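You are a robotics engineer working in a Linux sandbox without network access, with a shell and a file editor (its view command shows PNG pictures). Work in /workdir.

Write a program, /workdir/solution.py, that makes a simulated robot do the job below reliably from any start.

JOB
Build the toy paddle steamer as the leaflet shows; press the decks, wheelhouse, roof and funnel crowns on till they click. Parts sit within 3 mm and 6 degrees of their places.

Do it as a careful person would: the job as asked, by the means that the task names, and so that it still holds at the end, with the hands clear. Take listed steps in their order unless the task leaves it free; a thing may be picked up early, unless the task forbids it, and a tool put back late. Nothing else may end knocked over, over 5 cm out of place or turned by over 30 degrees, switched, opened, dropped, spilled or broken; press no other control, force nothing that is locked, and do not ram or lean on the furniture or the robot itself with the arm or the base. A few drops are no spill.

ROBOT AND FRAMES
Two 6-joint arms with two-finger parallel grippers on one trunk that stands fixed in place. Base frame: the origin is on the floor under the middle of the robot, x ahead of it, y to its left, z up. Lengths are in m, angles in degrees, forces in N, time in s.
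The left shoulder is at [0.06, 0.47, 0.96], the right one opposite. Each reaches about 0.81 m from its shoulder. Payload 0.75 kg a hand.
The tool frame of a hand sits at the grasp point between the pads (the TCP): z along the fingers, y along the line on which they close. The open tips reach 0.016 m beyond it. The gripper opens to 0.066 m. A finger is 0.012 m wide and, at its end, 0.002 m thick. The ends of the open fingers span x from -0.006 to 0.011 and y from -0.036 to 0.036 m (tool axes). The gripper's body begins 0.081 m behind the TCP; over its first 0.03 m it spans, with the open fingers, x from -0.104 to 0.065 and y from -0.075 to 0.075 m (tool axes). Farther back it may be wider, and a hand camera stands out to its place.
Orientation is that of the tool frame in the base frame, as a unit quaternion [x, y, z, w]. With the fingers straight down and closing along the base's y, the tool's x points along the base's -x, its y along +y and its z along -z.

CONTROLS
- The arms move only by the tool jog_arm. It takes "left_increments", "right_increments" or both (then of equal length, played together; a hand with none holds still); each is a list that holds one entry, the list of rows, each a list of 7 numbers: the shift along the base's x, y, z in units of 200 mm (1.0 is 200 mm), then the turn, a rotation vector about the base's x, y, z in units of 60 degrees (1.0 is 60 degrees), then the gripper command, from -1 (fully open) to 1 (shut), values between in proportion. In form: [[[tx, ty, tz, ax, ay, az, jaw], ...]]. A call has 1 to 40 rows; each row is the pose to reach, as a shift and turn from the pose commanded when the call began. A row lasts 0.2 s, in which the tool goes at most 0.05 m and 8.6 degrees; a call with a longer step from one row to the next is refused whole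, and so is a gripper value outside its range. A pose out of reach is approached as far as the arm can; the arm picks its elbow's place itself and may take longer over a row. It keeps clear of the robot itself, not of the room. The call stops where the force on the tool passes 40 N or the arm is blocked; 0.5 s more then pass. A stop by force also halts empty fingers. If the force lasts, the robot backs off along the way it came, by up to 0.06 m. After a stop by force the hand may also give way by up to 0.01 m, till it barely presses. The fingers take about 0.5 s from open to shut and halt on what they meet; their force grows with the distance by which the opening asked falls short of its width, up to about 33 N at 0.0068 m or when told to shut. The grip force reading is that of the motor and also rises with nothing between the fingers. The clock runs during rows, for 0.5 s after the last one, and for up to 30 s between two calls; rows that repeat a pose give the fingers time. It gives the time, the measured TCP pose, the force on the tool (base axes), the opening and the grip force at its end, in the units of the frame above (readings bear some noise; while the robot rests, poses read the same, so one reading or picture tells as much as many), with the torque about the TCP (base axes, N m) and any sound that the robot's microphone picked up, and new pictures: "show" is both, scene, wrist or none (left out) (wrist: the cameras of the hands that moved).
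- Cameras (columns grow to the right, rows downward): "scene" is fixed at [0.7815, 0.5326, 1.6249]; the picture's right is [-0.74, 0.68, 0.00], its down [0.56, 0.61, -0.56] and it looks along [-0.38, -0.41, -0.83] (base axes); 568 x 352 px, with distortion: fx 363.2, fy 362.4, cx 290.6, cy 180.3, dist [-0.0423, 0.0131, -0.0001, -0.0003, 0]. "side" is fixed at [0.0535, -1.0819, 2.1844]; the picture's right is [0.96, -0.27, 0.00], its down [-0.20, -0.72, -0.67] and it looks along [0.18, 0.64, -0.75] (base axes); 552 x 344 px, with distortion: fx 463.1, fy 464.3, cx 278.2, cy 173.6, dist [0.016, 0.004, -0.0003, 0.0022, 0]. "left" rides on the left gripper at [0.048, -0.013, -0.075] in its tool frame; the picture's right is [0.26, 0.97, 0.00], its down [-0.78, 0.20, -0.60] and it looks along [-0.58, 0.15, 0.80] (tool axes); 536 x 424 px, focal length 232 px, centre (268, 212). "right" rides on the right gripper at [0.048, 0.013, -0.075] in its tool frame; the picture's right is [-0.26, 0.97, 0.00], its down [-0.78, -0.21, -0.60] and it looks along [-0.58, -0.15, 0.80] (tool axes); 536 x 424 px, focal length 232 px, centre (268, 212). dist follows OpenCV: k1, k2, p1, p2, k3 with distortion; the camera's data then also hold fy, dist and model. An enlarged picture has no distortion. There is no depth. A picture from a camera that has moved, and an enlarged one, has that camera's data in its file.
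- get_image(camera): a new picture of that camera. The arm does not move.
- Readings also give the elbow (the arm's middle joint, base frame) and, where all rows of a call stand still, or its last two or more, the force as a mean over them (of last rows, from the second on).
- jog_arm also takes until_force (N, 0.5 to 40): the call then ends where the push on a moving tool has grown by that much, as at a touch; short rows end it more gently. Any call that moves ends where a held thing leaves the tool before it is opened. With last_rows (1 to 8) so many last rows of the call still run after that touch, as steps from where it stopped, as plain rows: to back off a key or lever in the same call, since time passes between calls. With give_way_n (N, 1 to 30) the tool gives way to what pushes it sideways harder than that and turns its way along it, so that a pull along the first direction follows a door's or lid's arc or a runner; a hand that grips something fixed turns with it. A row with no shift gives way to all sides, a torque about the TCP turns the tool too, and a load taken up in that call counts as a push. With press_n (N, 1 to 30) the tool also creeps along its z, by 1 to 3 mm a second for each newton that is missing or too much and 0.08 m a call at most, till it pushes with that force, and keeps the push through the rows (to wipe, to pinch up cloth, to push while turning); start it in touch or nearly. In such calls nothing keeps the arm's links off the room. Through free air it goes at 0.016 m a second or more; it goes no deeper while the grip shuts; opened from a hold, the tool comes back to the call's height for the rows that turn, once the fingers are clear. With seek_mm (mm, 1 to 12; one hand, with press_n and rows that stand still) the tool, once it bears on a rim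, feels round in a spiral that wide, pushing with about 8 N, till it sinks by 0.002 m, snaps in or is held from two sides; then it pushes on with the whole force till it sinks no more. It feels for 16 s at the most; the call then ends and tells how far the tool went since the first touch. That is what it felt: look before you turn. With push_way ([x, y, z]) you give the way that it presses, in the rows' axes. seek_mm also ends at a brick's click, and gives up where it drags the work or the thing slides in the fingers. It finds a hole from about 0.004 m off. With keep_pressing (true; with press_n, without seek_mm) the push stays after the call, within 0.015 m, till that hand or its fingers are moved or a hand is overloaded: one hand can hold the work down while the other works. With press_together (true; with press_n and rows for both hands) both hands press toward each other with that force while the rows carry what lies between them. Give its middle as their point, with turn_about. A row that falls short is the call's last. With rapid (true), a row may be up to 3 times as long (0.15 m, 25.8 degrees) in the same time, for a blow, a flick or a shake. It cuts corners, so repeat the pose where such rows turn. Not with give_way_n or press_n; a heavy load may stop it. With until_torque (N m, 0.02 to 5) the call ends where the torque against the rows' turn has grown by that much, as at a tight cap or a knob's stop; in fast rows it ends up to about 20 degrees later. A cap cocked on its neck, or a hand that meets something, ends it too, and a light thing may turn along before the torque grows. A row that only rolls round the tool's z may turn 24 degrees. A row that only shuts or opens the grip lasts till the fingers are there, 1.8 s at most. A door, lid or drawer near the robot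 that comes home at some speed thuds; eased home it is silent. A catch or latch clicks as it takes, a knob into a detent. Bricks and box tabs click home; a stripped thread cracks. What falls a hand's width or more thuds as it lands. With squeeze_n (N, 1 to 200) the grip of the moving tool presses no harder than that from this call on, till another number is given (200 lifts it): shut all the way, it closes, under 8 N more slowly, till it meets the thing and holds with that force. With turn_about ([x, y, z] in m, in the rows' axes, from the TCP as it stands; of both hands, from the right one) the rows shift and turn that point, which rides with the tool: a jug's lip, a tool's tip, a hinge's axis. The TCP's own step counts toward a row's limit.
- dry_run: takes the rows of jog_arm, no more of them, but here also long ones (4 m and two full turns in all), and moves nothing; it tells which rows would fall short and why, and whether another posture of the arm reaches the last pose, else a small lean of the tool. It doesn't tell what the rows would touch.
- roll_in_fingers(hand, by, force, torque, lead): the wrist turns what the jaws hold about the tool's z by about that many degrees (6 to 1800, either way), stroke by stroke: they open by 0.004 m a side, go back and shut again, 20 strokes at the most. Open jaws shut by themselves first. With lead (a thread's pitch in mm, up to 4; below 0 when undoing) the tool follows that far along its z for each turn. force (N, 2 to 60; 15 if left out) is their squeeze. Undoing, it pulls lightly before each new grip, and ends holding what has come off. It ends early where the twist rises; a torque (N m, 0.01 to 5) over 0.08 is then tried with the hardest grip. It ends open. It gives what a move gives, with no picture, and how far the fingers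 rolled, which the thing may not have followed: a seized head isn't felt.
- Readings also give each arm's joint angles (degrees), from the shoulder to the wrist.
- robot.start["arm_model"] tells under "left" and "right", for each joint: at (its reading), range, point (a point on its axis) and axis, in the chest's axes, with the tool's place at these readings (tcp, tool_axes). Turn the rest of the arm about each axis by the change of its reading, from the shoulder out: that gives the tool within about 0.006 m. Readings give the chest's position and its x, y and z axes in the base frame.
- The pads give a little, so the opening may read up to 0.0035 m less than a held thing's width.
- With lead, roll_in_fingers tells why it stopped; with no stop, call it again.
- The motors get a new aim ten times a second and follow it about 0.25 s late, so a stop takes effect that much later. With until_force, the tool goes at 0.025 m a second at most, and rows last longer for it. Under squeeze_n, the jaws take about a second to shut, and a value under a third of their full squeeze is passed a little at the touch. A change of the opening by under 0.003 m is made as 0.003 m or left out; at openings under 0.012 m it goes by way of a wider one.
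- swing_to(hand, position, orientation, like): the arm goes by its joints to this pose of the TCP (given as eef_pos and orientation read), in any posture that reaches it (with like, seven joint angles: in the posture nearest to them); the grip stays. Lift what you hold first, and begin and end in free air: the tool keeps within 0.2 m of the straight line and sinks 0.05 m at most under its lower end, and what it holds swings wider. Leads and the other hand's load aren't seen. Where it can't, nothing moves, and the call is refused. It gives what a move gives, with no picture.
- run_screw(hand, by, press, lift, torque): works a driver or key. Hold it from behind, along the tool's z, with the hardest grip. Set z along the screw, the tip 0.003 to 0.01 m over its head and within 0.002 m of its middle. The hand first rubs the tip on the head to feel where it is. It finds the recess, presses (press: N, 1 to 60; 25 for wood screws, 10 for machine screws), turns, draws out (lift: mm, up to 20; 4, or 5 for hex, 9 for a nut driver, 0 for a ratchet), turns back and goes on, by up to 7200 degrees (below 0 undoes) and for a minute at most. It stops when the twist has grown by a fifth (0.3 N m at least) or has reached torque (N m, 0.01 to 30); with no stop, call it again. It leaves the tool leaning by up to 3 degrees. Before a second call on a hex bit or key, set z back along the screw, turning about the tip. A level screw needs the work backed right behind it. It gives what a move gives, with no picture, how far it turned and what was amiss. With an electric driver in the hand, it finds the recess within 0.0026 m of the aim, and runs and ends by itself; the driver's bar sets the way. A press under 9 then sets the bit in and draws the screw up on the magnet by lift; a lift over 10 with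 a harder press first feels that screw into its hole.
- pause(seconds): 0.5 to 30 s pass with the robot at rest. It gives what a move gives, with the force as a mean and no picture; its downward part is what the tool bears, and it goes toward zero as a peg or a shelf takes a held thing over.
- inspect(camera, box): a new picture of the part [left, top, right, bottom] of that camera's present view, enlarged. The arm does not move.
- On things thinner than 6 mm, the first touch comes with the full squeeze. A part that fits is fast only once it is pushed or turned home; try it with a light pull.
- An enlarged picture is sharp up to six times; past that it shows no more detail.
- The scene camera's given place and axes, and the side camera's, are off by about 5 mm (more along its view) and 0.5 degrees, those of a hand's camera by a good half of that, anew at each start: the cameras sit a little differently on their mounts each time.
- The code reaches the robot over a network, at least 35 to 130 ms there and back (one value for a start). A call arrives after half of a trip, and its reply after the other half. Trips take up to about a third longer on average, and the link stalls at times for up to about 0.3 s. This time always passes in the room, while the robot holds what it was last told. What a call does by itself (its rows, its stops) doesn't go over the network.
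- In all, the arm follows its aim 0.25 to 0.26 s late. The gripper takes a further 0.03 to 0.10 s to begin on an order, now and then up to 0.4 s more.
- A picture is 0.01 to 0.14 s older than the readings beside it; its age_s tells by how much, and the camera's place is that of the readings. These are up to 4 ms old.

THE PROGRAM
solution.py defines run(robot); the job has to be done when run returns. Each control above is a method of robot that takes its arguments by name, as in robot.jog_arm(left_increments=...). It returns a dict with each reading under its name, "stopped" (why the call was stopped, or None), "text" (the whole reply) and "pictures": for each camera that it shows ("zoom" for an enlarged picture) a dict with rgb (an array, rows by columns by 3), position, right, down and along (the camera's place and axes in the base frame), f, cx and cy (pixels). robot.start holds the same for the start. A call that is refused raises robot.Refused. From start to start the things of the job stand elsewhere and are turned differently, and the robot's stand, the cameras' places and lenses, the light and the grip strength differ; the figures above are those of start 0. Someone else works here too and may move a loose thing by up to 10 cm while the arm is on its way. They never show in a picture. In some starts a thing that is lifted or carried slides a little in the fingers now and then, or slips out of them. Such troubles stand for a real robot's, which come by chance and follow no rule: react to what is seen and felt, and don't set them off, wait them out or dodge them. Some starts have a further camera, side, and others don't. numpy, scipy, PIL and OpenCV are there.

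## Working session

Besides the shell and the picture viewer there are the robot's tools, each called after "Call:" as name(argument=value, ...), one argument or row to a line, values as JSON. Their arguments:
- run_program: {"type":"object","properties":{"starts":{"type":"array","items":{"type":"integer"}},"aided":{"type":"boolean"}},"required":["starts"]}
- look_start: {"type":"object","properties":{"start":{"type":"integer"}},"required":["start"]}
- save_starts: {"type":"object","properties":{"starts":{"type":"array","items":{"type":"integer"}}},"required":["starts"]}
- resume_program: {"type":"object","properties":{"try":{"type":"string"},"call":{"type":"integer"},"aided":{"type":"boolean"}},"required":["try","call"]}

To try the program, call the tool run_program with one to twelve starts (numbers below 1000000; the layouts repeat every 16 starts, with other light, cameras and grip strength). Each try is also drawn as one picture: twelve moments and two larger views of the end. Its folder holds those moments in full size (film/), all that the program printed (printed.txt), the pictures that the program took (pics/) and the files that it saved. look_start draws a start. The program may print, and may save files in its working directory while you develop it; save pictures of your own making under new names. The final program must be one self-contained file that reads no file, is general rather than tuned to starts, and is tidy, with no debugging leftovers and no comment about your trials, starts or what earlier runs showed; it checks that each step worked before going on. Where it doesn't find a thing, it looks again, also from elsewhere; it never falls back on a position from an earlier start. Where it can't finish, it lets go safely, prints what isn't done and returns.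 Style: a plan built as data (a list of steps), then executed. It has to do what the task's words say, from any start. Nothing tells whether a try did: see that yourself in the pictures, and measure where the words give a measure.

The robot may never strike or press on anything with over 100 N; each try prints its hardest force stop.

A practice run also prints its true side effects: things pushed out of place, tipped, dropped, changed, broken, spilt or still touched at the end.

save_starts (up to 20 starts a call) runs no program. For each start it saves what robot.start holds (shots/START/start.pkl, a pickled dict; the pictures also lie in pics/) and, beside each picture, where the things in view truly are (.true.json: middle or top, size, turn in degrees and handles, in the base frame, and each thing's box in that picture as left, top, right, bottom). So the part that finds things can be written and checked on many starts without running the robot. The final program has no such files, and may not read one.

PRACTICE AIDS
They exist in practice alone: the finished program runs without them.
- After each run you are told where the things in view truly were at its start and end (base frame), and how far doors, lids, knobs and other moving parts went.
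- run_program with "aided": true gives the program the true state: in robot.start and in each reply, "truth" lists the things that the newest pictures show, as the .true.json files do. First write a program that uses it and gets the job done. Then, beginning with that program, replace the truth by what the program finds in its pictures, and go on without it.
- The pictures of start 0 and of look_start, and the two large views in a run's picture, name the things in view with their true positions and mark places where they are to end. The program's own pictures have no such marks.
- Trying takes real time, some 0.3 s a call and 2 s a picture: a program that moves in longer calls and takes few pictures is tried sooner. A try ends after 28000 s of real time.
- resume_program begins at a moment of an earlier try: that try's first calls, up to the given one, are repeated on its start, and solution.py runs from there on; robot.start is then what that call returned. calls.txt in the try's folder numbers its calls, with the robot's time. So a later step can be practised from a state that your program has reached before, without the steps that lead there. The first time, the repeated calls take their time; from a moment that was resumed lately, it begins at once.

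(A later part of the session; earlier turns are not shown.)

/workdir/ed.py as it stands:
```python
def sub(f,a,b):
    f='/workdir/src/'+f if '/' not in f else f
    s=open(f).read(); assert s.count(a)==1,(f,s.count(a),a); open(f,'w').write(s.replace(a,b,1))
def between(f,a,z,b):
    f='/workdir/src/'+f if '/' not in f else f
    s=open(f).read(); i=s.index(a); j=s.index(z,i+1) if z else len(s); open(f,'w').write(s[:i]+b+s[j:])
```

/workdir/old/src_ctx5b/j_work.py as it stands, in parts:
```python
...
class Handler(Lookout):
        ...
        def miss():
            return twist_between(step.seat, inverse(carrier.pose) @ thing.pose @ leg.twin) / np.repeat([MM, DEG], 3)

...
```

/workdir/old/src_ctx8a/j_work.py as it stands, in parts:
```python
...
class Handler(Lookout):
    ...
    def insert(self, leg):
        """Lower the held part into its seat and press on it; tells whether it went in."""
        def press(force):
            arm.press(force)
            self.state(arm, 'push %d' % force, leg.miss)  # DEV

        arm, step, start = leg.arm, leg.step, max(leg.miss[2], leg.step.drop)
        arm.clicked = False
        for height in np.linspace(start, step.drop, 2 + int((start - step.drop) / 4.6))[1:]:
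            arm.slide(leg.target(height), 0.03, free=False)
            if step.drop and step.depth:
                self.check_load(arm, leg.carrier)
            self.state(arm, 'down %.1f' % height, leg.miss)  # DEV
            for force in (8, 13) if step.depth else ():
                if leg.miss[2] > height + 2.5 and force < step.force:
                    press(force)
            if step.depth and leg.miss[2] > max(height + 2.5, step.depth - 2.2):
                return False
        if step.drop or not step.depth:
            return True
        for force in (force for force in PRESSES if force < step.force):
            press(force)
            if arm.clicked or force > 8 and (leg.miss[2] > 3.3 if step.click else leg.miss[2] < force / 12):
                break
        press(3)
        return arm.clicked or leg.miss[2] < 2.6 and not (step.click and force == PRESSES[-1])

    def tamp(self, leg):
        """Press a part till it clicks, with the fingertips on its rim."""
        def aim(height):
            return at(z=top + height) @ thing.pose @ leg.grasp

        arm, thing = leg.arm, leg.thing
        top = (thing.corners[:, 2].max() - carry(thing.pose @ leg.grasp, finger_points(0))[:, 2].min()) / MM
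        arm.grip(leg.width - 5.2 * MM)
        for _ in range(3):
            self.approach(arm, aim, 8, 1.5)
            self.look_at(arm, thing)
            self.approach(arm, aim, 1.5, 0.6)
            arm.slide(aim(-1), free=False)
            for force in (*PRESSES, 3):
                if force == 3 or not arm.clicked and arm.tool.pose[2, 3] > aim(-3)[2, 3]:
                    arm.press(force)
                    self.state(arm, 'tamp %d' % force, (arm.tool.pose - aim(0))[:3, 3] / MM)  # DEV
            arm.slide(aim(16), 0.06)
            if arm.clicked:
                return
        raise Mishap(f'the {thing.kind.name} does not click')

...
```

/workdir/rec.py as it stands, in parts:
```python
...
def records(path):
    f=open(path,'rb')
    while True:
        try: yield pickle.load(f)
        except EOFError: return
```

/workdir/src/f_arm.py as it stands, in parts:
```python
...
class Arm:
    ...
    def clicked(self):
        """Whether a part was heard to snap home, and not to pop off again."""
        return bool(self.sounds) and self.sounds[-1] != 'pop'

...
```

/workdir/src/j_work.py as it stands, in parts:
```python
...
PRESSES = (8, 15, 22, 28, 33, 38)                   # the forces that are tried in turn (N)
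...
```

```bash
cd /workdir && cat src/j_work.py | head -420
```

```text
from i_look import *


# ---------------------------------------------------------------- picking and placing

SHOVE = spread(5, 5, 0, 0, 0, 4)                    # how a thing may have been pushed on the table
TUMBLE = spread(4, 4, 4, 8, 8, 8)                   # and how, if it doesn't stand flat on it
SEATED = spread(0.2, 0.2, 0.2, 0.2, 0.2, 0.3)       # how a fitted part may sit in its seat
PRESSES = (8, 15, 22, 28, 33, 38)                   # the forces that are tried in turn (N)
NUDGES = ((0, 0), (0, 0), (1, 0), (-1, 0), (0, 1), (0, -1))     # where to aim in turn if a part jams (mm)
# How far past the walls the leading corner aims (mm) and how the part is pitched and rolled (degrees), by stage.
TUCKING = ((-3, -3, 6, 7), (-3, 1.5, 6, 7), (-3, 2.5, 6, 2), (-3, 4.5, 6, 2),
           (1.5, 1, 6, 0), (3.5, 1, 0.7, 0), (6, 1, 0.7, 0))
RACK_SEATS = [Step('rack', MAST, 'rack', at(z=4), 14),
              *(Step('rack', PILLAR, 'rack', at(45 * k, -44, 10.7), 7.3) for k in range(4))]


def slip(thing, arm, along, pitch):
    """The covariance of a held part's sliding down (mm) and turning (degrees) between the pads."""
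    down = np.r_[arm.tool.pose[2, :3] * along * MM, 0, 0, 0]
    about = lever(thing.local[:3, 3] - PINCH)
    return about @ (spread(along / 3, along / 8, along / 3, pitch / 3, pitch, pitch / 3) + np.outer(down, down)) @ about.T


@dataclass
class Sight:
    view: View
    shows_part: bool        # where it was thought to be
    allows_base: bool       # false if the view shows that its carrier is gone


class Handler(Lookout):
    """A bench whose arms take parts and set them down."""

    def base_of(self, carrier):
        """The thing on the table that a carrier is or belongs to; None for the table."""
        return None if carrier is self.table else carrier if carrier.parent is self.table else self.fitted['hull']

    def look(self, arm, thing, carrier, points):
        """Measure a part and what bears it or is to bear it, in a view of these points (None: the whole view)."""
        view, base = self.photograph(arm, points), self.base_of(carrier)
        base_quality = self.measure(view, base, SHOVE) if base else None
        if base and carrier is not base:
            self.measure(view, carrier)
        flat = not base and abs(thing.pose[2, 2]) > math.cos(3 * DEG)
        slack = slip(thing, arm, 4, 8) if thing is arm.load else SHOVE if flat else TUMBLE
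        quality = self.measure(view, thing, None if points is None else slack) or 0
        self.looked(view)  # DEV
        return Sight(view, quality > GOOD_FIT, base_quality is None or base_quality > GOOD_FIT)

    def look_at(self, arm, thing, widely=False):
        return self.look(arm, thing, thing.parent, np.vstack(thing.corners + SWAY[:, None] * widely))

    def approach(self, arm, aim, height, tolerance):
        """Lower the tool to `aim(height)`, correcting its sideways miss on the last bit of the way (mm)."""
        for extra in (2, 0.7, 0, 0, 0):
            arm.slide(aim(height + extra))
            miss = (carry(arm.tool.pose, PINCH) - carry(aim(height), PINCH)) / MM
            self.note('  approach', round(height), extra, miss.round(1), 'TOUCH' * arm.touching)  # DEV
            if arm.touching or length(miss[:2]) < tolerance and abs(miss[2]) < 2 * tolerance:
                break
        if length(miss) > 4.5:
            raise Mishap('the hand cannot get to its place')

    def reach_for(self, errand):
        """Bring the fingers down to a part, watching it on the way."""
        arm, thing = errand.arm, errand.thing
        top = max(thing.corners[:, 2].max() - carry(errand.source(0), PINCH)[2], 0) / MM
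        arm.gap = max(errand.gaps[0], 20 * MM)
        self.travel(arm, errand.source(top + 30))
        arm.gap = errand.gaps[0]
        for heights in ((), (top + 7,), (top + 1, 0)):
            for height in heights:
                self.approach(arm, errand.source, height, 1.5 if height else 0.8)
            sight = self.look_at(arm, thing, widely=not heights)
            if not heights and mistaken(self, sight.view, thing):
                raise Mishap(f'the {thing.kind.name} lies another way round')
            if not sight.shows_part:
                raise Mishap(f'the {thing.kind.name} is not where it was', thing)

    def tow(self, tow):
        arm, thing = tow.arm, tow.thing
        self.reach_for(tow)
        thing.put(self.table, inverse(self.table.pose) @ tow.result, spread(6, 6, 0.1, 0.05, 0.05, 6))
        arm.slide(shifted(arm.tool.pose, tow.pull), 0.03)
        arm.slide(at(z=30) @ shifted(arm.tool.pose, -5 * MM * unit(tow.pull)))
        if not self.look_at(arm, thing, widely=True).shows_part:
            raise Mishap(f'the {thing.kind.name} did not follow the fingers', thing)

    def pick(self, leg):
        arm, thing = leg.arm, leg.thing
        self.reach_for(leg)
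        arm.grip(0)
        self.note('grip', arm.opening / MM, leg.width / MM)  # DEV
        if abs(arm.opening - leg.width + MM) > 2.8 * MM:
            arm.grip(min(max(leg.gaps[0], arm.opening + 6 * MM), WIDEST))
            raise Mishap(f'the fingers did not close on the {thing.kind.name}', thing)
        thing.attach(arm.tool)
        squaring = twist_between(at(), frame(-PINCH) @ inverse(leg.grasp) @ inverse(thing.base) @ frame(PINCH))
        thing.base = nudged(frame(PINCH), squaring * (0, 1, 0, 1, 0, 1)) @ frame(-PINCH) @ thing.base
        skid = np.r_[np.cross(Y, arm.tool.pose[2, :3]) * leg.width / 2 * length(squaring[3::2]), 0, 0, 0]
        thing.loosen(slip(thing, arm, 0.7, 2) + spread(0.6, 0.6, 0.3, 1, 0, 1) + np.outer(skid, skid))
        arm.load = thing

    def check_load(self, arm, carrier, points=()):
        """Measure the held part, in a view that takes in these points too (None: the whole view)."""
        thing = arm.load
        thing.loosen(slip(thing, arm, 0.3, 0.5))
        sight = self.look(arm, thing, carrier, None if points is None else np.vstack([thing.corners, *points]))
        if not sight.shows_part and not self.look(arm, thing, carrier, thing.corners).shows_part:
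            raise Mishap(f'the {thing.kind.name} has shifted in the fingers')
        return sight

    def bring(self, leg):
        """Lift the held part and take it to above its seat; where it hides that, look from beside it first."""
        def sighted(aside):
            self.travel(arm, shifted(leg.target(leg.step.depth + 25), aside * MM * abeam))
            return not base or self.check_load(arm, leg.carrier, None).allows_base

        arm, base = leg.arm, self.base_of(leg.carrier)
        abeam = leg.carrier.pose[:3, 1] * np.sign(carry(inverse(leg.carrier.pose), SHOULDERS[arm.side])[1])
        arm.slide(at(z=25) @ arm.tool.pose, 0.06)
        self.check_load(arm, self.table)
        self.note('inhand', (twist_between(leg.grasp, inverse(leg.thing.local)) / np.repeat([MM, DEG], 3)).round(1))  # DEV
        if base and leg.thing.kind in (MAIN_DECK, UPPER_DECK) or not sighted(0):
            if not sighted(65):
                raise Mishap(f'the {base.kind.name} is not where it was', base)
            sighted(0)

    def align(self, leg):
        """Lower the held part to just above the mouth of its seat, watching both."""
        for height, tolerance in ((11, 2), (5, 1.2)):
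            self.approach(leg.arm, leg.target, leg.step.depth + height, tolerance)
            self.check_load(leg.arm, leg.carrier, carry(leg.carrier.pose @ leg.step.seat, leg.thing.shape.corners))
        self.approach(leg.arm, leg.target, leg.step.depth + 1.5, 0.6 if leg.step.depth else 2)
        self.note('mouth', leg.miss.round(1))  # DEV

    def tuck(self, leg):
        """Dip one corner of the held part into its seat, draw it up against the walls and level the part."""
        def offsets(corner):
            x, y, _ = np.sign(corner)
            return [at(x * ahead, y * aside) @ frame(corner, turn(Y * x * pitch * DEG) @ turn(-X * y * roll * DEG)) @ frame(-corner)
                    for ahead, aside, pitch, roll in TUCKING]

        corners = carry(leg.step.seat, leg.thing.shape.solids[0].body.outlines[0])
        choice = np.array([offsets(corner) for corner in corners if abs(corner[1]) > corners[:, 1].max() - MM])
        tools = replace(leg, offset=choice).target(leg.step.depth)
        costs = strain(leg.arm, tools) + self.relief(leg.thing).crowding(tools, leg.width)
        stages = leg.offset @ choice[costs.clip(max=99).sum(1).argmin()]
        self.note('tuck', costs.sum(1).round(1))  # DEV
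        self.align(replace(leg, offset=stages[0]))
        for leg.offset in stages:
            leg.arm.slide(leg.target(leg.step.depth / 2), 0.04, free=False)
            self.state(leg.arm, 'tucked', twist_between(leg.target(leg.step.depth / 2), leg.arm.tool.pose) / np.repeat([MM, DEG], 3))  # DEV
        leg.offset = at(*leg.miss[:2])
        leg.carrier.loosen(SHOVE)

    def insert(self, leg):
        """Lower the held part into its seat and press on it; tells whether it went in."""
        def press(force):
            arm.press(force)
            self.state(arm, 'push %d' % force, leg.miss)  # DEV

        arm, step, start = leg.arm, leg.step, max(leg.miss[2], leg.step.drop)
        arm.sounds.clear()
        for height in np.linspace(start, step.drop, 2 + int((start - step.drop) / 4.6))[1:]:
            arm.slide(leg.target(height), 0.03, free=False)
            if step.drop and step.depth:
                self.check_load(arm, leg.carrier)
            self.state(arm, 'down %.1f' % height, leg.miss)  # DEV
            for force in (8, 13) if step.depth else ():
                if leg.miss[2] > height + 2.5 and force < step.force:
                    press(force)
            if step.depth and leg.miss[2] > max(height + 2.5, step.depth - 2.2):
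                return False
        if step.drop or not step.depth:
            return True
        for force in (force for force in PRESSES if force < step.force):
            press(force)
            if arm.sounds or force > 8 and (leg.miss[2] > 3.3 if step.click else leg.miss[2] < force / 12):
                break
        press(3)
        return arm.clicked or leg.miss[2] < 2.6 and not (step.click and force == PRESSES[-1])

    def tamp(self, leg):
        """Press a part till it clicks, with the fingertips on its rim."""
        def aim(height):
            return at(z=top + height) @ thing.pose @ leg.grasp

        arm, thing = leg.arm, leg.thing
        top = (thing.corners[:, 2].max() - carry(thing.pose @ leg.grasp, finger_points(0))[:, 2].min()) / MM
        arm.grip(leg.width - 5.2 * MM)
        for _ in range(3):
            self.approach(arm, aim, 8, 1.5)
            self.look_at(arm, thing)
            self.approach(arm, aim, 1.5, 0.6)
            arm.sounds.clear()
            arm.slide(aim(-1), free=False)
            for force in (*PRESSES, 3):
                if force == 3 or not arm.sounds and arm.tool.pose[2, 3] > aim(-3)[2, 3]:
                    arm.press(force)
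                    self.state(arm, 'tamp %d' % force, (arm.tool.pose - aim(0))[:3, 3] / MM)  # DEV
            arm.slide(aim(16), 0.06)
            if arm.clicked:
                return
        raise Mishap(f'the {thing.kind.name} does not click')

    def place(self, leg):
        arm, thing, step, carrier = leg.arm, leg.thing, leg.step, leg.carrier
        for attempt, nudge in enumerate(NUDGES):
            leg.offset = at(*nudge)
            if attempt or not leg.engaged:
                self.bring(leg)
                (self.tuck if step.tucked else self.align)(leg)
            if self.insert(leg):
                break
        else:
            raise Mishap(f'the {thing.kind.name} does not go in', self.base_of(carrier))
        if step.depth:
            self.base_of(carrier).loosen(SHOVE / 9)
            self.belief.absorb(carrier, thing, step.seat @ inverse(leg.twin), np.diag([1, 1, 0, 0, 0, 0]) / (0.7 * MM) ** 2)
        thing.put(carrier, step.seat @ inverse(leg.twin), spread(0.7, 0.7, 1.5, 1.5, 1.5, 3) if step.depth else spread(2, 2, 0.1, 0.05, 0.05, 3))
        arm.load = None
        arm.grip(leg.gaps[1])
        arm.slide(at(z=25) @ arm.tool.pose, 0.06)
        if step.click and not arm.clicked:
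            self.tamp(leg)
        self.check_seat(leg)

    def check_seat(self, leg):
        """Make sure by sight that a part sits where it was to go."""
        thing, step = leg.thing, leg.step
        sight = self.look_at(leg.arm, thing)
        turned = turn_vector((inverse(step.seat) @ thing.local @ leg.twin)[:3, :3]) / DEG
        self.note('PLACED', step.name, thing.kind.name, leg.miss.round(1), turned.round(1))  # DEV
        if not sight.shows_part and not step.click:
            raise Mishap(f'the {thing.kind.name} is not where it was put', thing)
        if step.depth:
            askew = length(turned[:2]) > 5 or thing.kind.symmetry == 1 and abs(turned[2]) > 3.5
            if (length(leg.miss[:2]) > 2.5 or leg.miss[2] > 2.5 or askew) and not step.click:
                raise Mishap(f'the {thing.kind.name} is not in its seat')
            thing.put(leg.carrier, step.seat, SEATED)


# ---------------------------------------------------------------- building

class Defeat(Exception):
    """The job cannot be finished."""


class Builder(Handler):
    def __init__(self, robot):
        super().__init__(robot)
        self.site = None
        self.way_back = None
        self.whim = 0

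    def stops(self, choice, final):
        return [(step, self.fitted[step.onto].pose @ step.seat, cost, final) for step, cost in choice.items()]

    def layovers(self, thing, ups):
        """Where a part could be put for a while, and what each place costs."""
        others = [other for other in self.things if other is not thing]
        berth = carry(self.site, HULL.shape.corners * (1.15, 1.5, 1))
        choice = resting_places(self, thing, ups, [other.corners for other in others] + [berth] * (thing.kind is not HULL))
        for step in RACK_SEATS if 'rack' in self.fitted else ():
            place = (self.fitted['rack'].pose @ step.seat)[:2, 3]
            if step.kind is thing.kind and all(length(other.corners[:, :2] - place).min() > 15 * MM for other in self.loose):
                choice[step] = 2
        return choice

    def next_leg(self, thing, step):
        """The next pick and place on a part's way to its seat, if there is one."""
        relief, goal = self.relief(thing), self.stops({step: 0}, True)
        leg = first_leg(self, relief, thing, goal)
        for ups, dearest in (((thing.kind.up,), 4 * HANDLING), (thing.kind.rests, np.inf)):
            if not leg or leg.cost > dearest:
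                leg = first_leg(self, relief, thing, goal + self.stops(self.layovers(thing, ups), False))
        return leg

    def leg_aside(self, thing, other):
        """A pick and place that takes a part out of another's way, if there is one."""
        berth = (self.site @ BERTHS[next(step.name for step in PLAN if step.kind is thing.kind)])[:3, 3]
        for ups in ((thing.kind.up,), thing.kind.rests):
            choice = self.layovers(thing, ups)
            for step, pose, _, _ in self.stops(choice, True):
                choice[step] += min(4 * HANDLING, *(stretch(arm, berth) + stretch(arm, pose[:3, 3]) for arm in self.arms))
                choice[step] += 20 * hindrance(carry(pose, thing.shape.corners), other) * (other.kind is not HULL)
            if choice and (leg := first_leg(self, self.relief(thing), thing, self.stops(choice, True))):
                return leg
        return None

    def in_the_way(self, thing):
        """A loose part that lies on this one or where the boat is built."""
        for other in self.loose:
            covering = other.kind is FLAG and other.middle[2] > self.floor + 7.5 * MM
            covering = covering and (self.ground.under([other.corners]) & self.ground.under([thing.corners])).any()
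            if other is not thing and (covering or berth_gap(self.site, other) < (0 if thing.kind is HULL else -10 * MM)):
                yield other

    def reversal(self, leg):
        """The leg that puts a part back where it is now."""
        thing, rack = leg.thing, self.fitted.get('rack')
        racked = rack and thing.kind is not HULL and self.ground.under([rack.corners])[self.ground.cells(thing.middle)]
        onto, depth = ('rack', 14) if racked else ('table', 0)
        step = Step(onto, thing.kind, onto, inverse(self.fitted[onto].pose) @ thing.pose, depth, drop=1)
        return replace(leg, step=step, carrier=self.fitted[onto], twin=at(), gaps=leg.gaps[::-1])

    def next_errand(self, step):
        """What to do next toward a step: clear the way, carry the part, pull it within reach or make room for that."""
        parts = [thing for thing in self.of_kind(step.kind) if thing not in self.fitted.values()]
        if not parts or HULL in self.missing:
            raise Mishap(f'no {(HULL if parts else step.kind).name} is to be seen')
        part = parts[0]
        errand = (cheapest(self.leg_aside(other, part) for other in self.in_the_way(part))
                  or cheapest(self.next_leg(thing, step) for thing in parts)
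                  or cheapest(tows(self, part))
                  or cheapest(self.leg_aside(other, part) for other in blocker(self, part)))
        if not errand:
            raise Mishap(f'the {step.kind.name} cannot be reached', part)
        return errand

    def advance(self, step):
        """Run one errand toward a step; tells whether that completed it."""
        if 'hull' in self.fitted:
            self.site = self.fitted['hull'].pose
        leg = self.next_errand(step)
        self.noted_leg(leg)  # DEV
        if isinstance(leg, Tow):
            self.tow(leg)
            return False
        self.way_back = self.reversal(leg)
        self.pick(leg)
        self.place(leg)
        if leg.step is step:
            self.fitted[step.name] = leg.thing
            if step.kind is not HULL:
                self.fitted['hull'].take_aboard(leg.thing)
        return leg.step is step

    def perform(self, step):
        """Work at a step until it is done, choosing grasps the more freely the more went wrong."""
        self.whim, trouble = 0, f'the {step.name} could not be brought to its seat'
        for _ in range(16):
            try:
                if self.advance(step):
                    return
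            except Mishap as mishap:
                self.note('MISHAP', mishap.args[0])  # DEV
                self.whim, trouble = self.whim + 0.5, mishap.args[0]
                self.recover(*mishap.args[1:])
        raise Defeat(trouble)

    def recover(self, lost=None):
        """After a mishap, put down what is held and find again what went astray."""
        self.astray = [lost] if lost else []
        for arm in self.arms:
            if arm.load and arm.opening > self.way_back.width / 2:
                with contextlib.suppress(Mishap):
                    self.place(self.way_back)
            if arm.load:
                self.astray.append(arm.load)
                self.let_go(arm)
        near = self.astray[0].middle if self.astray else self.site[:3, 3]
        self.astray += [rider for thing in self.astray for rider in thing.riders]
        self.things = [thing for thing in self.things if thing not in self.astray]
        with contextlib.suppress(Mishap):
            self.hunt(near)
        self.astray = []

    def let_go(self, arm):
        """Lower whatever is still in the fingers to where it came from, and open them."""
        leg = self.way_back
        with contextlib.suppress(Mishap):
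            if arm.opening > MM:
                origin = at(z=3) @ self.fitted[leg.step.onto].pose @ leg.step.seat @ leg.reach
                self.travel(arm, origin)
                arm.slide(origin, 0.03, free=False)
        arm.load.attach(self.table)
        arm.load = None
        arm.grip(leg.gaps[1])

    def site_hull(self):
        if HULL in self.missing:
            raise Defeat('no hull is to be seen')
        hull = self.of_kind(HULL)[0]
        self.site = building_site(self, hull)
        if np.allclose(self.site, hull.pose):
            self.fitted['hull'] = hull
        else:
            self.perform(Step('hull', HULL, 'table', inverse(self.table.pose) @ self.site, 0))

    def retire(self):
        """Put down what is still held and take both hands clear."""
        for arm in self.arms:
            with contextlib.suppress(Mishap):
                if arm.load:
                    self.let_go(arm)
                self.park(arm)


def run(robot, Builder=Builder):
    builder = Builder(robot)
    try:
        builder.take_stock()
        builder.site_hull()
        for step in PLAN:
            if step.name in builder.fitted: continue  # DEV
            builder.perform(step)
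    except (Defeat, Mishap) as reason:
        print(f'Stopped: {reason.args[0]}. Not done:', ', '.join(step.name for step in PLAN if step.name not in builder.fitted))
    finally:
        builder.retire()
```

```bash
cd /workdir && cat sm.sh lg.sh sol.sh && ls runs 2>/dev/null | tail -20; ls; sed -n 150,209p src/c_parts.py
```

```text
#!/bin/bash
# sm.sh RUN : summary of a run's logs
for d in /workdir/runs/$1*; do echo "== $(basename $d) legs $(grep -c LEG $d/log.txt) mouths $(grep -c mouth $d/log.txt) snaps $(grep -c snap $d/log.txt) $(tail -1 $d/log.txt | cut -c1-90)"; grep -E "MISHAP|stock \['|hunt|GONE|CHECK" $d/log.txt | cut -c1-130 | head -${2:-12}; done
#!/bin/bash
# lg.sh RUN from to [grep -v pattern]
awk -v a=$2 -v b=$3 '{n=substr($1,2)+0; if(n>=a&&n<=b) print}' /workdir/runs/$1*/log.txt | grep -vE "${4:-^$}" | sed -E 's/^\[([0-9]+) [0-9]+s\]/\1/; s/ +/ /g' | cut -c1-150
#!/bin/bash
# [M=mishaps] [U=step] sol.sh -> whole run ; sol.sh FOLDER N -> resume from snapshot
printf "import sys; sys.path.insert(0,'/workdir')\nimport x2\nx2.OPT.update(mishaps=${M:-5},until='$U')\n" > /workdir/solution.py
if [ -z "$1" ]; then echo "run=x2.run" >> /workdir/solution.py
else echo "def run(robot): x2.resume(robot,'$1',$2)" >> /workdir/solution.py; fi
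042_start21
042_start28
042_start29
043_start20
044_start16
044_start17
044_start26
044_start30
044_start31
045_start18
045_start19
045_start22
045_start55
045_start64
049_start100
049_start128
049_start141
049_start146
049_start156
050_start100
__pycache__
ba.py
ba7.pkl
build.py
cal.py
cal0.pkl
cal1.pkl
cal2.pkl
cal3.pkl
col.py
det.py
det2.py
dev.py
diag.py
diag2.py
dims.json
dry.py
e1.py
ed.py
fixed.json
hunts.py
ims.py
lab.py
lay.py
layouts.pkl
lg.sh
lst.py
m0.pkl
m1.pkl
mklay.py
mon.sh
mont.py
o0
o1
old
ortho.py
ov.py
parts7.pkl
pics
pl.py
plot.py
pshapes.py
rec.py
reg.py
rp
runs
sfm.py
shots
show.py
sm.sh
sol.sh
solution.py
src
start0
stitch.py
sv.py
t1.py
t10.py
t11.py
t12.py
t13.py
t14.py
t15.py
t16.py
t17.py
t18.py
t19.py
t2.py
t20.py
t21.py
t22.py
t23.py
t24.py
t25.py
t26.py
t27.py
t28.py
t29.py
t3.py
t30.py
t31.py
t32.py
t33.py
t34.py
t35.py
t36.py
t37.py
t38.py
t39.py
t4.py
t5.py
t50.py
t51.py
t52.py
t53.py
t54.py
t55.py
t56.py
t57.py
t6.py
t7.py
t8.py
t9.py
tp.py
tx.py
txt.py
v
wm.py
x1.py
x2.py
PILLAR = Kind('pillar', 'pillar', 'pale', pinches(12.2, 90, [23, 27, 19]), ROUND, True)
UPPER_DECK = Kind('upper deck', 'upper', 'white',
                  pinches(10, None, [11, 13], [(-3, 0, 0), (-37, 0, 3)]) + pinches(31.4, 90, [10.5], [(35, 0, 3)]))
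FUNNEL = Kind('funnel', 'funnel', 'yellow', pinches(19, 90, [30, 22, 36]), ROUND)
WHEELHOUSE = Kind('wheelhouse', 'house', 'teal', pinches(38, 90, [12, 17]) + pinches(28, 0, [12, 17]), 2, True)
CROWN = Kind('crown', 'crown', 'black', pinches(26, 90, [5.5, 7.5]), ROUND)
ROOF = Kind('roof', 'roof', 'red', pinches(12.2, None, [13, 15]) + pinches(44, 90, [6.5], cost=1), 2)
MAST = Kind('mast', 'mast', 'brown', pinches(11.6, 90, [58, 45]), ROUND, lifts=(4,))
RING = Kind('life ring', 'ring', 'striped', pinches(26, 90, [2.5, 4, 5]), ROUND, True, lifts=(25,))
FLAG = Kind('flag', 'flag', 'green',
            pinches(2.4, 90, [8], [(-17, 0, 0), (-21, 0, 0.6)]) + pinches(12.8, None, [8, 11], cost=4)
            + pinches(12.8, 25, [9], [(1.35, -2.9, 8)]) + pinches(12.8, -25, [9], [(1.35, 2.9, 8)])
            + pinches(18, 'up', [9]), 1, True, lifts=(0, 8, 17.5))

# What lies on the table, in the order in which it is easiest to find.
KIT = [HULL, MAIN_DECK, WHEEL, UPPER_DECK, ROOF, FUNNEL, FUNNEL, MAST, RING, RACK, SALOON, WHEELHOUSE,
       BALLAST, MOTOR, PILLAR, PILLAR, PILLAR, PILLAR, CROWN, CROWN, FLAG]


# ---------------------------------------------------------------- the leaflet

@dataclass(eq=False)
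class Step:
    """Fit a part of some kind to an earlier one."""
    name: str
    kind: Kind
    onto: str
    seat: np.ndarray        # the part's pose on that one
    depth: float            # how far it goes in (mm)
    click: bool = False     # whether it has to be pressed home
    drop: float = 0         # how far above its seat it is let go (mm)
    force: float = 30       # the most that it is pressed with while it is held (N)
    tucked: bool = False    # whether its seat has no lead-in, so that a corner has to go first


PLAN = [
    Step('motor', MOTOR, 'hull', at(-56, 0, 4), 8),
    Step('ballast', BALLAST, 'hull', at(32, 0, 4), 8, drop=3),
    Step('main deck', MAIN_DECK, 'hull', at(-4.6, 0, 28), 8, click=True, force=40, tucked=True),
    Step('paddle wheel', WHEEL, 'hull', at(-124, 0, 27.5) @ frame(rotation=turn(X * 90 * DEG)) @ at(yaw=67.5), 11,
         drop=3, force=5),
    Step('saloon', SALOON, 'main deck', at(-5, 0, 8), 9.4),
    Step('aft port pillar', PILLAR, 'main deck', at(-64, 19, 0.7), 7.3),
    Step('aft starboard pillar', PILLAR, 'main deck', at(-64, -19, 0.7), 7.3),
    Step('forward port pillar', PILLAR, 'main deck', at(54, 19, 0.7), 7.3),
    Step('forward starboard pillar', PILLAR, 'main deck', at(54, -19, 0.7), 7.3),
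    Step('upper deck', UPPER_DECK, 'main deck', at(-5, 0, 34), 6.7, click=True, force=40),
    Step('aft funnel', FUNNEL, 'upper deck', at(-37, 0, 7), 13),
    Step('forward funnel', FUNNEL, 'upper deck', at(-3, 0, 7), 13),
    Step('wheelhouse', WHEELHOUSE, 'upper deck', at(35, 0, 7), 6, click=True),
    Step('aft crown', CROWN, 'aft funnel', at(0, 0, 37), 7, click=True),
    Step('forward crown', CROWN, 'forward funnel', at(0, 0, 37), 7, click=True),
    Step('roof', ROOF, 'wheelhouse', at(0, 0, 18), 6, click=True, force=40),
    Step('mast', MAST, 'hull', at(93, 0, 22), 14),
    Step('life ring', RING, 'hull', at(119, 0, 36), 12, drop=2),
    Step('flag', FLAG, 'mast', at(0, 0, 76), 18, drop=0.5, force=5),
]

# Where each part belongs in the hull's frame.
BERTHS = functools.reduce(lambda berths, step: berths | {step.name: berths[step.onto] @ step.seat}, PLAN, {'hull': at()})
```

```bash
cd /workdir && grep -l "pop" runs/0[3-5]*/log.txt; for f in $(grep -l "pop" runs/0[3-5]*/log.txt); do echo == $f; grep -B4 -A3 "pop" $f | cut -c1-200 | sed -E 's/ +/ /g' | head -40; done
```

```text
runs/042_start21/log.txt
runs/049_start128/log.txt
== runs/042_start21/log.txt
[717 836s] tamp 8 [ 0. -0.1 -0.1] F [-0.6, -0.4, 8.9] 
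[718 838s] tamp 15 [-0.4 -0.6 -0.3] F [0.8, -0.2, 12.6] 
[719 839s] tamp 22 [-0.7 -1.3 -0.3] F [0.5, 1.2, 16.9] 
[720 840s] tamp 28 [-0.4 -1. -0.6] F [2.9, 3.7, 20.6] 
[721 841s] tamp 33 [-0.9 -2.5 -1.7] F [1.6, 2.7, 24.1] {'heard': 'snap, pop'}
[722 842s] tamp 3 [-1.1 -2.1 -1.7] F [1.7, 3.0, 4.8] {'heard': 'snap'}
[724 844s] JUMP crown 0.96>0.94
[724 844s] look hull 0.85 d0.9/0.1; funnel 0.68 d0.1/0.1; crown 0.96 d1.6/0.5
== runs/049_start128/log.txt
[666 750s] down 0.0 [ 0.1 -0.3 1.6] F [-0.6, -1.5, 0.2] 
[667 752s] push 8 [-1.1 0.4 1. ] F [-0.1, 1.0, 5.4] 
[668 753s] push 15 [-1.7 1.3 0.9] F [2.7, 2.9, 12.5] 
[669 754s] push 22 [-3.2 1.8 0.6] F [5.5, 6.5, 16.6] 
[670 755s] push 28 [-6.1 3.6 -1.4] F [2.8, 4.9, 21.3] {'heard': 'pop, snap'}
[671 756s] push 3 [-6.2 3.5 -0.5] F [-1.1, -0.7, 4.7] {'heard': 'snap'}
[674 759s] look hull 0.99 d0.9/0.8; funnel 1.00 d0.1/0.1; crown 0.91 d0.5/1.6
[674 759s] PLACED aft crown crown [ 0.6 -0.3 -0.1] [0.8 1.4 0.1]
--
[698 783s] mouth [-0.5 -0.8 8.2]
[699 784s] down 4.1 [0.4 0.1 5.4] F [0.1, 0.3, 1.1] 
[700 785s] down 0.0 [ 0.7 -0.1 1.5] F [-0.8, -0.1, 0.1] 
[701 786s] push 8 [0. 0.2 0.7] F [2.3, 1.8, 6.9] 
[702 787s] push 15 [-1.8 1.7 0.3] F [0.6, 0.3, 10.6] {'heard': 'pop'}
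[703 789s] push 3 [-1.5 1.5 0.5] F [1.4, 2.4, 4.4] {'heard': 'snap'}
[706 791s] look hull 0.93 d0.6/0.5; funnel 1.00 d0.1/0.1; crown 0.93 d1.3/1.8
[706 791s] PLACED forward crown crown [ 0.7 -0.3 1.2] [ 1. 1.4 -0.1]
```

```bash
cd /workdir && cat x2.py
```

```text
"""Logging harness round the real program."""
import os; os.environ['OPENBLAS_NUM_THREADS']='1'
import sys,time,pickle,resource; sys.path[:0]=['/workdir','/workdir/src']
from j_work import *
import j_work,pshapes
from rec import Rec,records
cv2.setNumThreads(1)
np.set_printoptions(suppress=True,linewidth=200,precision=3)
U=np.repeat([MM,DEG],3)
OPT=dict(mishaps=5,until=None)
def tilt(T): return angle_between(T[:3,2],-Z)/DEG
class Logged(Builder):
    def __init__(s,robot):
        s.fits=[]; s.words=[]; s.t0=time.time(); super().__init__(robot)
    def note(s,*a): print(f'[{s.robot.n} {s.robot.t:.0f}s]',*a,file=open('log.txt','a'))
    def recover(s,*a):
        OPT['mishaps']-=1
        if OPT['mishaps']<0: raise Defeat('dev limit')
        super().recover(*a)
    def perform(s,step):
        super().perform(step)
        if step.name==OPT['until']: raise Defeat('dev stop')
    def noted_fit(s,view,t,fit):
        if fit:
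            d=twist_between(t.seen_from(view.arm.camera)[0],fit.pose)/U
            s.fits.append((fit.outline,fit.pose)); s.words.append(f'{t.kind.name} {fit.quality:.2f} d{length(d[:3]):.1f}/{length(d[3:]):.1f}')
    def photograph(s,*a): s.fits=[]; s.words=[]; dump(s,f's/{s.robot.n+1}.pkl'); return super().photograph(*a)
    def looked(s,view):
        os.makedirs('o',exist_ok=True); cv2.imwrite(f'o/{s.robot.n}.jpg',pshapes.draw(view,s.fits)); s.note('  look','; '.join(s.words))
    def state(s,arm,tag,miss):
        r=arm.reply; h=arm.side
        s.note('  '+tag,miss.round(1),'F',r[h+'_contact_force'],{k:v for k,v in r.items() if not k.startswith(('left_','right_','chest','left joints','right joints')) and k not in('t','text','pictures','truth') and v} or '')
    def noted_leg(s,l):
        if hasattr(s.robot,'n'): dump(s,f's/L{s.robot.n}.pkl')
        if isinstance(l,Tow): return s.note('LEG TOW',l.thing.kind.name,l.arm.side,'%.1f'%l.cost,l.pull.round(3),(carry(l.reach,PINCH)/MM).round(),round(tilt(l.source(0))))
        T=l.thing.pose@l.reach; E=l.carrier.pose@l.step.seat@inverse(l.twin)@l.grasp
        s.note('LEG',l.thing.kind.name,'->',l.step.name,l.arm.side,'cost %.1f tilt %.0f/%.0f skew %.0f'%(l.cost,tilt(T),tilt(E),length(twist_between(l.reach,l.grasp)[3:])/DEG),'pinch',(carry(l.grasp,PINCH)/MM).round(0),'spare',((np.array(l.gaps)-l.width)/MM).round(),T[:2,3].round(2),E[:2,3].round(2),'real %.0f cpu %.0f rss %d'%(time.time()-s.t0,time.process_time(),resource.getrusage(0).ru_maxrss/1024))
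import c_parts
CONST=[k for k in vars(c_parts).values() if isinstance(k,Kind)]+PLAN+list(SHAPES.values())+RACK_SEATS
def dump(b,path):
    class P(pickle.Pickler):
        def persistent_id(s,o):
            if o is b.robot: return 'robot'
            if o is b.ground and o is not None: return 'ground'
            if o is b.fits: return 'list'
            if isinstance(o,(Kind,Step,Shape)): return next((i for i,c in enumerate(CONST) if c is o),None)
    d=os.path.dirname(path); os.makedirs(d,exist_ok=True)
    if getattr(dump,'g',0) is not b.ground: pickle.dump(b.ground,open(d+'/ground.pkl','wb')); dump.g=b.ground
    P(open(path,'wb')).dump(b)
def undump(path,robot):
    class Q(pickle.Unpickler):
        def persistent_load(s,i): return robot if i=='robot' else [] if i=='list' else pickle.load(open(os.path.dirname(path)+'/ground.pkl','rb')) if i=='ground' else CONST[i]
    b=Q(open(path,'rb')).load()
    for a in b.arms: a.__dict__.setdefault('sounds',[])
    return b
def run(robot): j_work.run(Rec(robot),Logged)
def resume(robot,folder,n):
    r=Rec(robot); r.start=next(records(f'/workdir/runs/{folder}/rec.pkl'))[2]; r.n=n; b=undump(f'/workdir/runs/{folder}/s/L{n}.pkl',r)
    Logged.take_stock=lambda s:None; b.t0=time.time()
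    if 'hull' in b.fitted: Logged.site_hull=lambda s:None
    j_work.run(r,lambda r:b)
class Play:
    """Gives back recorded replies."""
    class End(Exception): pass
    def __init__(s,folder): s.it=records(f'/workdir/runs/{folder}/rec.pkl'); s.start=next(s.it)[2]; s.n=0; s.t=0
    def __getattr__(s,name):
        def call(**kw):
            r=next(s.it,None)
            if not r or r[0]!=name: raise Play.End(s.n)
            s.n+=1; s.t=r[2].get('t',s.t); return r[2]
        return call
## ctx 6
Servo noise (0.1-0.15 deg per joint per call, ~0.7 mm) is inherent in all modes; fixed play + gain filter. Force reading z<2.5 in free descent. mon.sh logs memory to v/mon.txt. Dev starts 32..47.
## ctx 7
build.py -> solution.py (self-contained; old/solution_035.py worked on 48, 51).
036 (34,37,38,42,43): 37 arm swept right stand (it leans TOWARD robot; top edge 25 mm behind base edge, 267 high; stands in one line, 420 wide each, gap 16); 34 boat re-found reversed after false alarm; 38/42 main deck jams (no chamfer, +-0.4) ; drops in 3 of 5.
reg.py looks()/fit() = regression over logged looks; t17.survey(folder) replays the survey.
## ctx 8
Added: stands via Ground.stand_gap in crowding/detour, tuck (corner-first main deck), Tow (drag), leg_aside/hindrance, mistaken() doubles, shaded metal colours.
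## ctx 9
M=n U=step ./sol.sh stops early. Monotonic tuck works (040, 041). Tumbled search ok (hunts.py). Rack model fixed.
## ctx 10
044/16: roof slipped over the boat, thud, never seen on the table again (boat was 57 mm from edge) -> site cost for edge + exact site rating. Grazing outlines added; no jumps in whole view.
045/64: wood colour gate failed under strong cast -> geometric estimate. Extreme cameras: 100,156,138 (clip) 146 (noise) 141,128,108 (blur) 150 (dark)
```

```bash
cd /workdir && cat rec.py; cat > heard.py <<'E'
import sys,glob
from rec import records
for f in sys.argv[1:]:
  for d in sorted(glob.glob(f'/workdir/runs/{f}*')):
    try: h=[(i,r[2].get('heard')) for i,r in enumerate(records(d+'/rec.pkl')) if isinstance(r[2],dict) and r[2].get('heard')]
    except Exception as e: print(d,e); continue
    s=' '.join(x for _,x in h)
    print(d.split('/')[-1],'net',s.count('snap')+s.count('click')-s.count('pop'),' '.join(f'{i}:{x}' for i,x in h if x!='snap'))
E
python heard.py 04; grep -E "^ *(670|671|702|703)\b" runs/049_start128/calls.txt | cut -c1-400
```

```text
"""Recording wrapper for development."""
import pickle
class Rec:
    def __init__(s,robot):
        s.r=robot; s.start=robot.start; s.Refused=robot.Refused; s.f=open('rec.pkl','wb'); s.n=0; s.truth=robot.start.get('truth'); s.t=0
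        pickle.dump(('start',{},dict(robot.start)),s.f)
    def __getattr__(s,name):
        def call(**kw):
            out=getattr(s.r,name)(**kw); s.n+=1; s.t=out.get('t',s.t)
            if out.get('truth'): s.truth=out['truth']
            pickle.dump((name,kw,dict(out)),s.f); s.f.flush(); return out
        return call
def records(path):
    f=open(path,'rb')
    while True:
        try: yield pickle.load(f)
        except EOFError: return
040_start38 net 1 
041_start42 net 1 
042_start20 net 0 
042_start21 net 6 721:snap, pop
042_start28 net 6 
042_start29 net 6 
043_start20 net 6 
044_start16 net 5 700:thud
044_start17 net 6 
044_start26 net 6 
044_start30 net 6 
044_start31 net 6 
045_start18 net 6 
045_start19 net 6 
045_start22 net 6 
045_start55 net 6 
045_start64 net 0 
049_start100 net 6 
049_start128 net 5 670:pop, snap 702:pop
049_start141 net 6 
049_start146 net 6 
049_start156 net 6 
670 755.1 s jog_arm
671 756.3 s jog_arm
702 787.4 s jog_arm
703 788.6 s jog_arm
```

```bash
cd /workdir && ./lg.sh 049_start128 440 740 "approach|look|inhand" | grep -E "LEG|push|tamp|PLACED|MISHAP"
```

```text
450 push 8 [-0.3 0. 0.2] F [2.0, -0.8, 4.2] 
451 push 15 [-0.1 0.2 0.2] F [2.4, -1.5, 9.2] 
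452 push 3 [-0.1 0.3 0.3] F [1.3, -1.9, 2.2] 
455 PLACED forward port pillar pillar [ 0.1 0.5 -0.1] [-0. -0.1 -0. ]
455 LEG pillar -> forward starboard pillar left cost 7.8 tilt 15/15 skew 0 pinch [-0. 0. 23.] spare [16. 16.] [0.6 0.23] [0.48 0.08] real 601 cpu 79 r
478 push 8 [0.4 2.7 7.6] F [-3.1, 0.1, 1.1] 
480 push 8 [1. 4.3 4.8] F [-2.8, 2.1, 1.0] 
482 push 8 [0.4 2.8 3.3] F [-1.6, -0.8, 0.4] 
483 push 13 [1.2 4.6 0.1] F [2.1, -1.5, 4.2] 
484 push 8 [ 1.8 6.3 -0.1] F [-0.5, -1.0, 1.4] 
485 push 15 [ 1.9 6.3 -0.2] F [0.4, -0.6, 8.5] 
486 push 3 [ 2.2 7.9 -0. ] F [-1.2, 0.4, -0.6] 
489 PLACED forward starboard pillar pillar [ 0.1 -0.2 0.4] [ 0. -0.2 0.1]
489 LEG upper deck -> upper deck right cost 11.7 tilt 20/20 skew 0 pinch [-3. 0. 13.] spare [16. 16.] [ 0.63 -0.15] [0.44 0.03] real 645 cpu 80 rss 75
522 push 8 [-0.7 0.2 1.4] F [0.3, 1.0, 5.7] 
523 push 15 [-1.1 0.6 1.1] F [2.3, 3.4, 11.5] 
524 push 22 [-3.7 1.9 0.7] F [1.9, 3.0, 16.6] 
525 push 28 [-6. 3.2 -0.3] F [7.3, 9.8, 22.3] {'heard': 'snap'}
526 push 3 [-7.8 3.8 0.1] F [-0.8, -1.8, -2.4] 
529 PLACED upper deck upper deck [-0.1 0.3 0.5] [-0.2 -0. -0.3]
529 LEG funnel -> aft funnel right cost 6.8 tilt 10/10 skew 0 pinch [-0. 0. 30.] spare [16. 16.] [ 0.63 -0.25] [ 0.44 -0.01] real 697 cpu 82 rss 756
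554 push 8 [-0.7 -0.7 0. ] F [2.1, 2.4, 8.2] 
555 push 15 [-0.8 -0.4 -0.2] F [0.1, -0.3, 12.3] 
556 push 3 [-1.7 -0.3 0.5] F [1.2, 0.8, 0.8] 
559 PLACED aft funnel funnel [-0.3 -0.2 0.8] [ 0.3 -0.2 -0.1]
559 LEG funnel -> forward funnel right cost 9.7 tilt 20/20 skew 0 pinch [-0. 0. 30.] spare [16. 16.] [ 0.68 -0.28] [0.44 0.02] real 736 cpu 83 rss 756
584 push 8 [-0.9 0.8 -0.4] F [0.8, 1.5, 5.9] 
585 push 15 [-2.1 1.2 -0.9] F [5.0, 6.3, 11.7] 
586 push 3 [-2.8 1.6 -0.3] F [0.7, 0.2, 2.0] 
589 PLACED forward funnel funnel [-0.4 0.3 -0.3] [ 0.2 -0.3 0. ]
589 LEG wheelhouse -> wheelhouse right cost 10.2 tilt 25/25 skew 0 pinch [ 0. -0. 12.] spare [16. 16.] [ 0.45 -0.28] [0.45 0.05] real 775 cpu 85 rss 7
612 push 8 [-0.3 0.5 0.3] F [1.0, 0.5, 6.3] 
613 push 15 [-0.8 1.2 0.1] F [5.2, 5.0, 12.4] 
614 push 22 [-3.3 2.9 -1.1] F [5.0, 4.8, 17.9] {'heard': 'snap'}
615 push 3 [-3.9 2.9 -0.7] F [-1.3, -1.2, 2.0] 
618 PLACED wheelhouse wheelhouse [ 0.2 -0.1 -0.2] [ 0.3 -0.1 -0.3]
618 LEG crown -> aft crown right cost 6.5 tilt 10/10 skew 0 pinch [-0. 0. 5.] spare [16. 16.] [ 0.57 -0.36] [ 0.43 -0.02] real 819 cpu 86 rss 756
620 MISHAP the crown is not where it was
640 LEG crown -> aft crown right cost 7.4 tilt 15/15 skew 0 pinch [-0. 0. 5.] spare [16. 16.] [ 0.51 -0.39] [ 0.43 -0.02] real 832 cpu 87 rss 756
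667 push 8 [-1.1 0.4 1. ] F [-0.1, 1.0, 5.4] 
668 push 15 [-1.7 1.3 0.9] F [2.7, 2.9, 12.5] 
669 push 22 [-3.2 1.8 0.6] F [5.5, 6.5, 16.6] 
670 push 28 [-6.1 3.6 -1.4] F [2.8, 4.9, 21.3] {'heard': 'pop, snap'}
671 push 3 [-6.2 3.5 -0.5] F [-1.1, -0.7, 4.7] {'heard': 'snap'}
674 PLACED aft crown crown [ 0.6 -0.3 -0.1] [0.8 1.4 0.1]
674 LEG crown -> forward crown right cost 8.0 tilt 15/15 skew 0 pinch [-0. -0. 5.] spare [16. 16.] [ 0.36 -0.04] [0.43 0.01] real 883 cpu 88 rss 756
701 push 8 [0. 0.2 0.7] F [2.3, 1.8, 6.9] 
702 push 15 [-1.8 1.7 0.3] F [0.6, 0.3, 10.6] {'heard': 'pop'}
703 push 3 [-1.5 1.5 0.5] F [1.4, 2.4, 4.4] {'heard': 'snap'}
706 PLACED forward crown crown [ 0.7 -0.3 1.2] [ 1. 1.4 -0.1]
706 LEG roof -> roof right cost 10.9 tilt 20/20 skew 0 pinch [ 0. 0. 15.] spare [16. 16.] [ 0.54 -0.27] [0.44 0.05] real 926 cpu 89 rss 756
730 push 8 [-0.3 0.8 0. ] F [1.9, 1.9, 6.2] 
731 push 8 [-0.7 1.3 -0. ] F [2.3, 2.5, 6.0] 
732 push 15 [-2.2 1.8 -0.1] F [1.6, 3.6, 12.0] 
733 push 22 [-4.8 3.5 -0.6] F [5.7, 7.5, 17.4] 
734 push 28 [-7.6 5.1 -1.6] F [5.4, 6.2, 22.2] {'heard': 'snap'}
735 push 3 [-9. 5.6 -1.1] F [-2.4, -3.1, -0.5] 
738 PLACED roof roof [ 0.4 -0.1 -0.4] [ 0.3 0.5 -0.3]
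738 LEG mast -> mast left cost 5.3 tilt 5/5 skew 0 pinch [-0. 0. 58.] spare [16. 16.] [0.36 0.39] [0.45 0.1 ] real 992 cpu 91 rss 756
```

```bash
cd /workdir && python - <<'E'
from ed import *
sub('f_arm.py','''        """Whether a part was heard to snap home, and not to pop off again."""
        return bool(self.sounds) and self.sounds[-1] != 'pop\'''','''        """Whether more joints were heard to snap home than to pop open."""
        return len(self.sounds) > 2 * self.sounds.count('pop')''')
sub('j_work.py',"            if arm.sounds or force > 8 and","            if arm.clicked or force > 8 and")
sub('j_work.py',"""        return arm.clicked or leg.miss[2] < 2.6 and not (step.click and force == PRESSES[-1])""","""        stubborn = step.click and force == PRESSES[-1] and not arm.sounds
        return arm.clicked or leg.miss[2] < 2.6 and not stubborn""")
sub('j_work.py',"if force == 3 or not arm.sounds and","if force == 3 or not arm.clicked and")
E
sed -i 's/snaps $(grep -c snap $d\/log.txt)/net $(( $(grep -o snap $d\/log.txt | wc -l) - $(grep -o pop $d\/log.txt | wc -l) ))/' sm.sh; ./sm.sh 049 2; ./sol.sh 049_start128 674
```

```text
== 049_start100 legs 23 mouths 23 net 6 [820 947s] MISHAP the flag is not where it was
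[210 248s] MISHAP stopped in row 4 (left hand): the held thing left the tool; the commanded pose is now the measured one
[231 262s] hunt []
== 049_start128 legs 25 mouths 25 net 5 [855 954s] PLACED flag flag [-0.5 -0.2  1. ] [-0.1 -0.3  0. ]
[620 711s] MISHAP the crown is not where it was
[640 721s] hunt []
== 049_start141 legs 27 mouths 24 net 6 [929 1031s] PLACED flag flag [0.5 0.2 0.9] [-0.3  0.   0.3]
[149 182s] MISHAP stopped in row 27 (left hand): the held thing left the tool; the commanded pose is now the measured one
[170 195s] hunt []
== 049_start146 legs 24 mouths 24 net 6 [821 926s] PLACED flag flag [0.2 0.2 1.6] [-0.2  0.2 -0.8]
== 049_start156 legs 24 mouths 24 net 6 [822 942s] PLACED flag flag [ 0.5 -0.   0.7] [-0.5  0.2  1. ]
```

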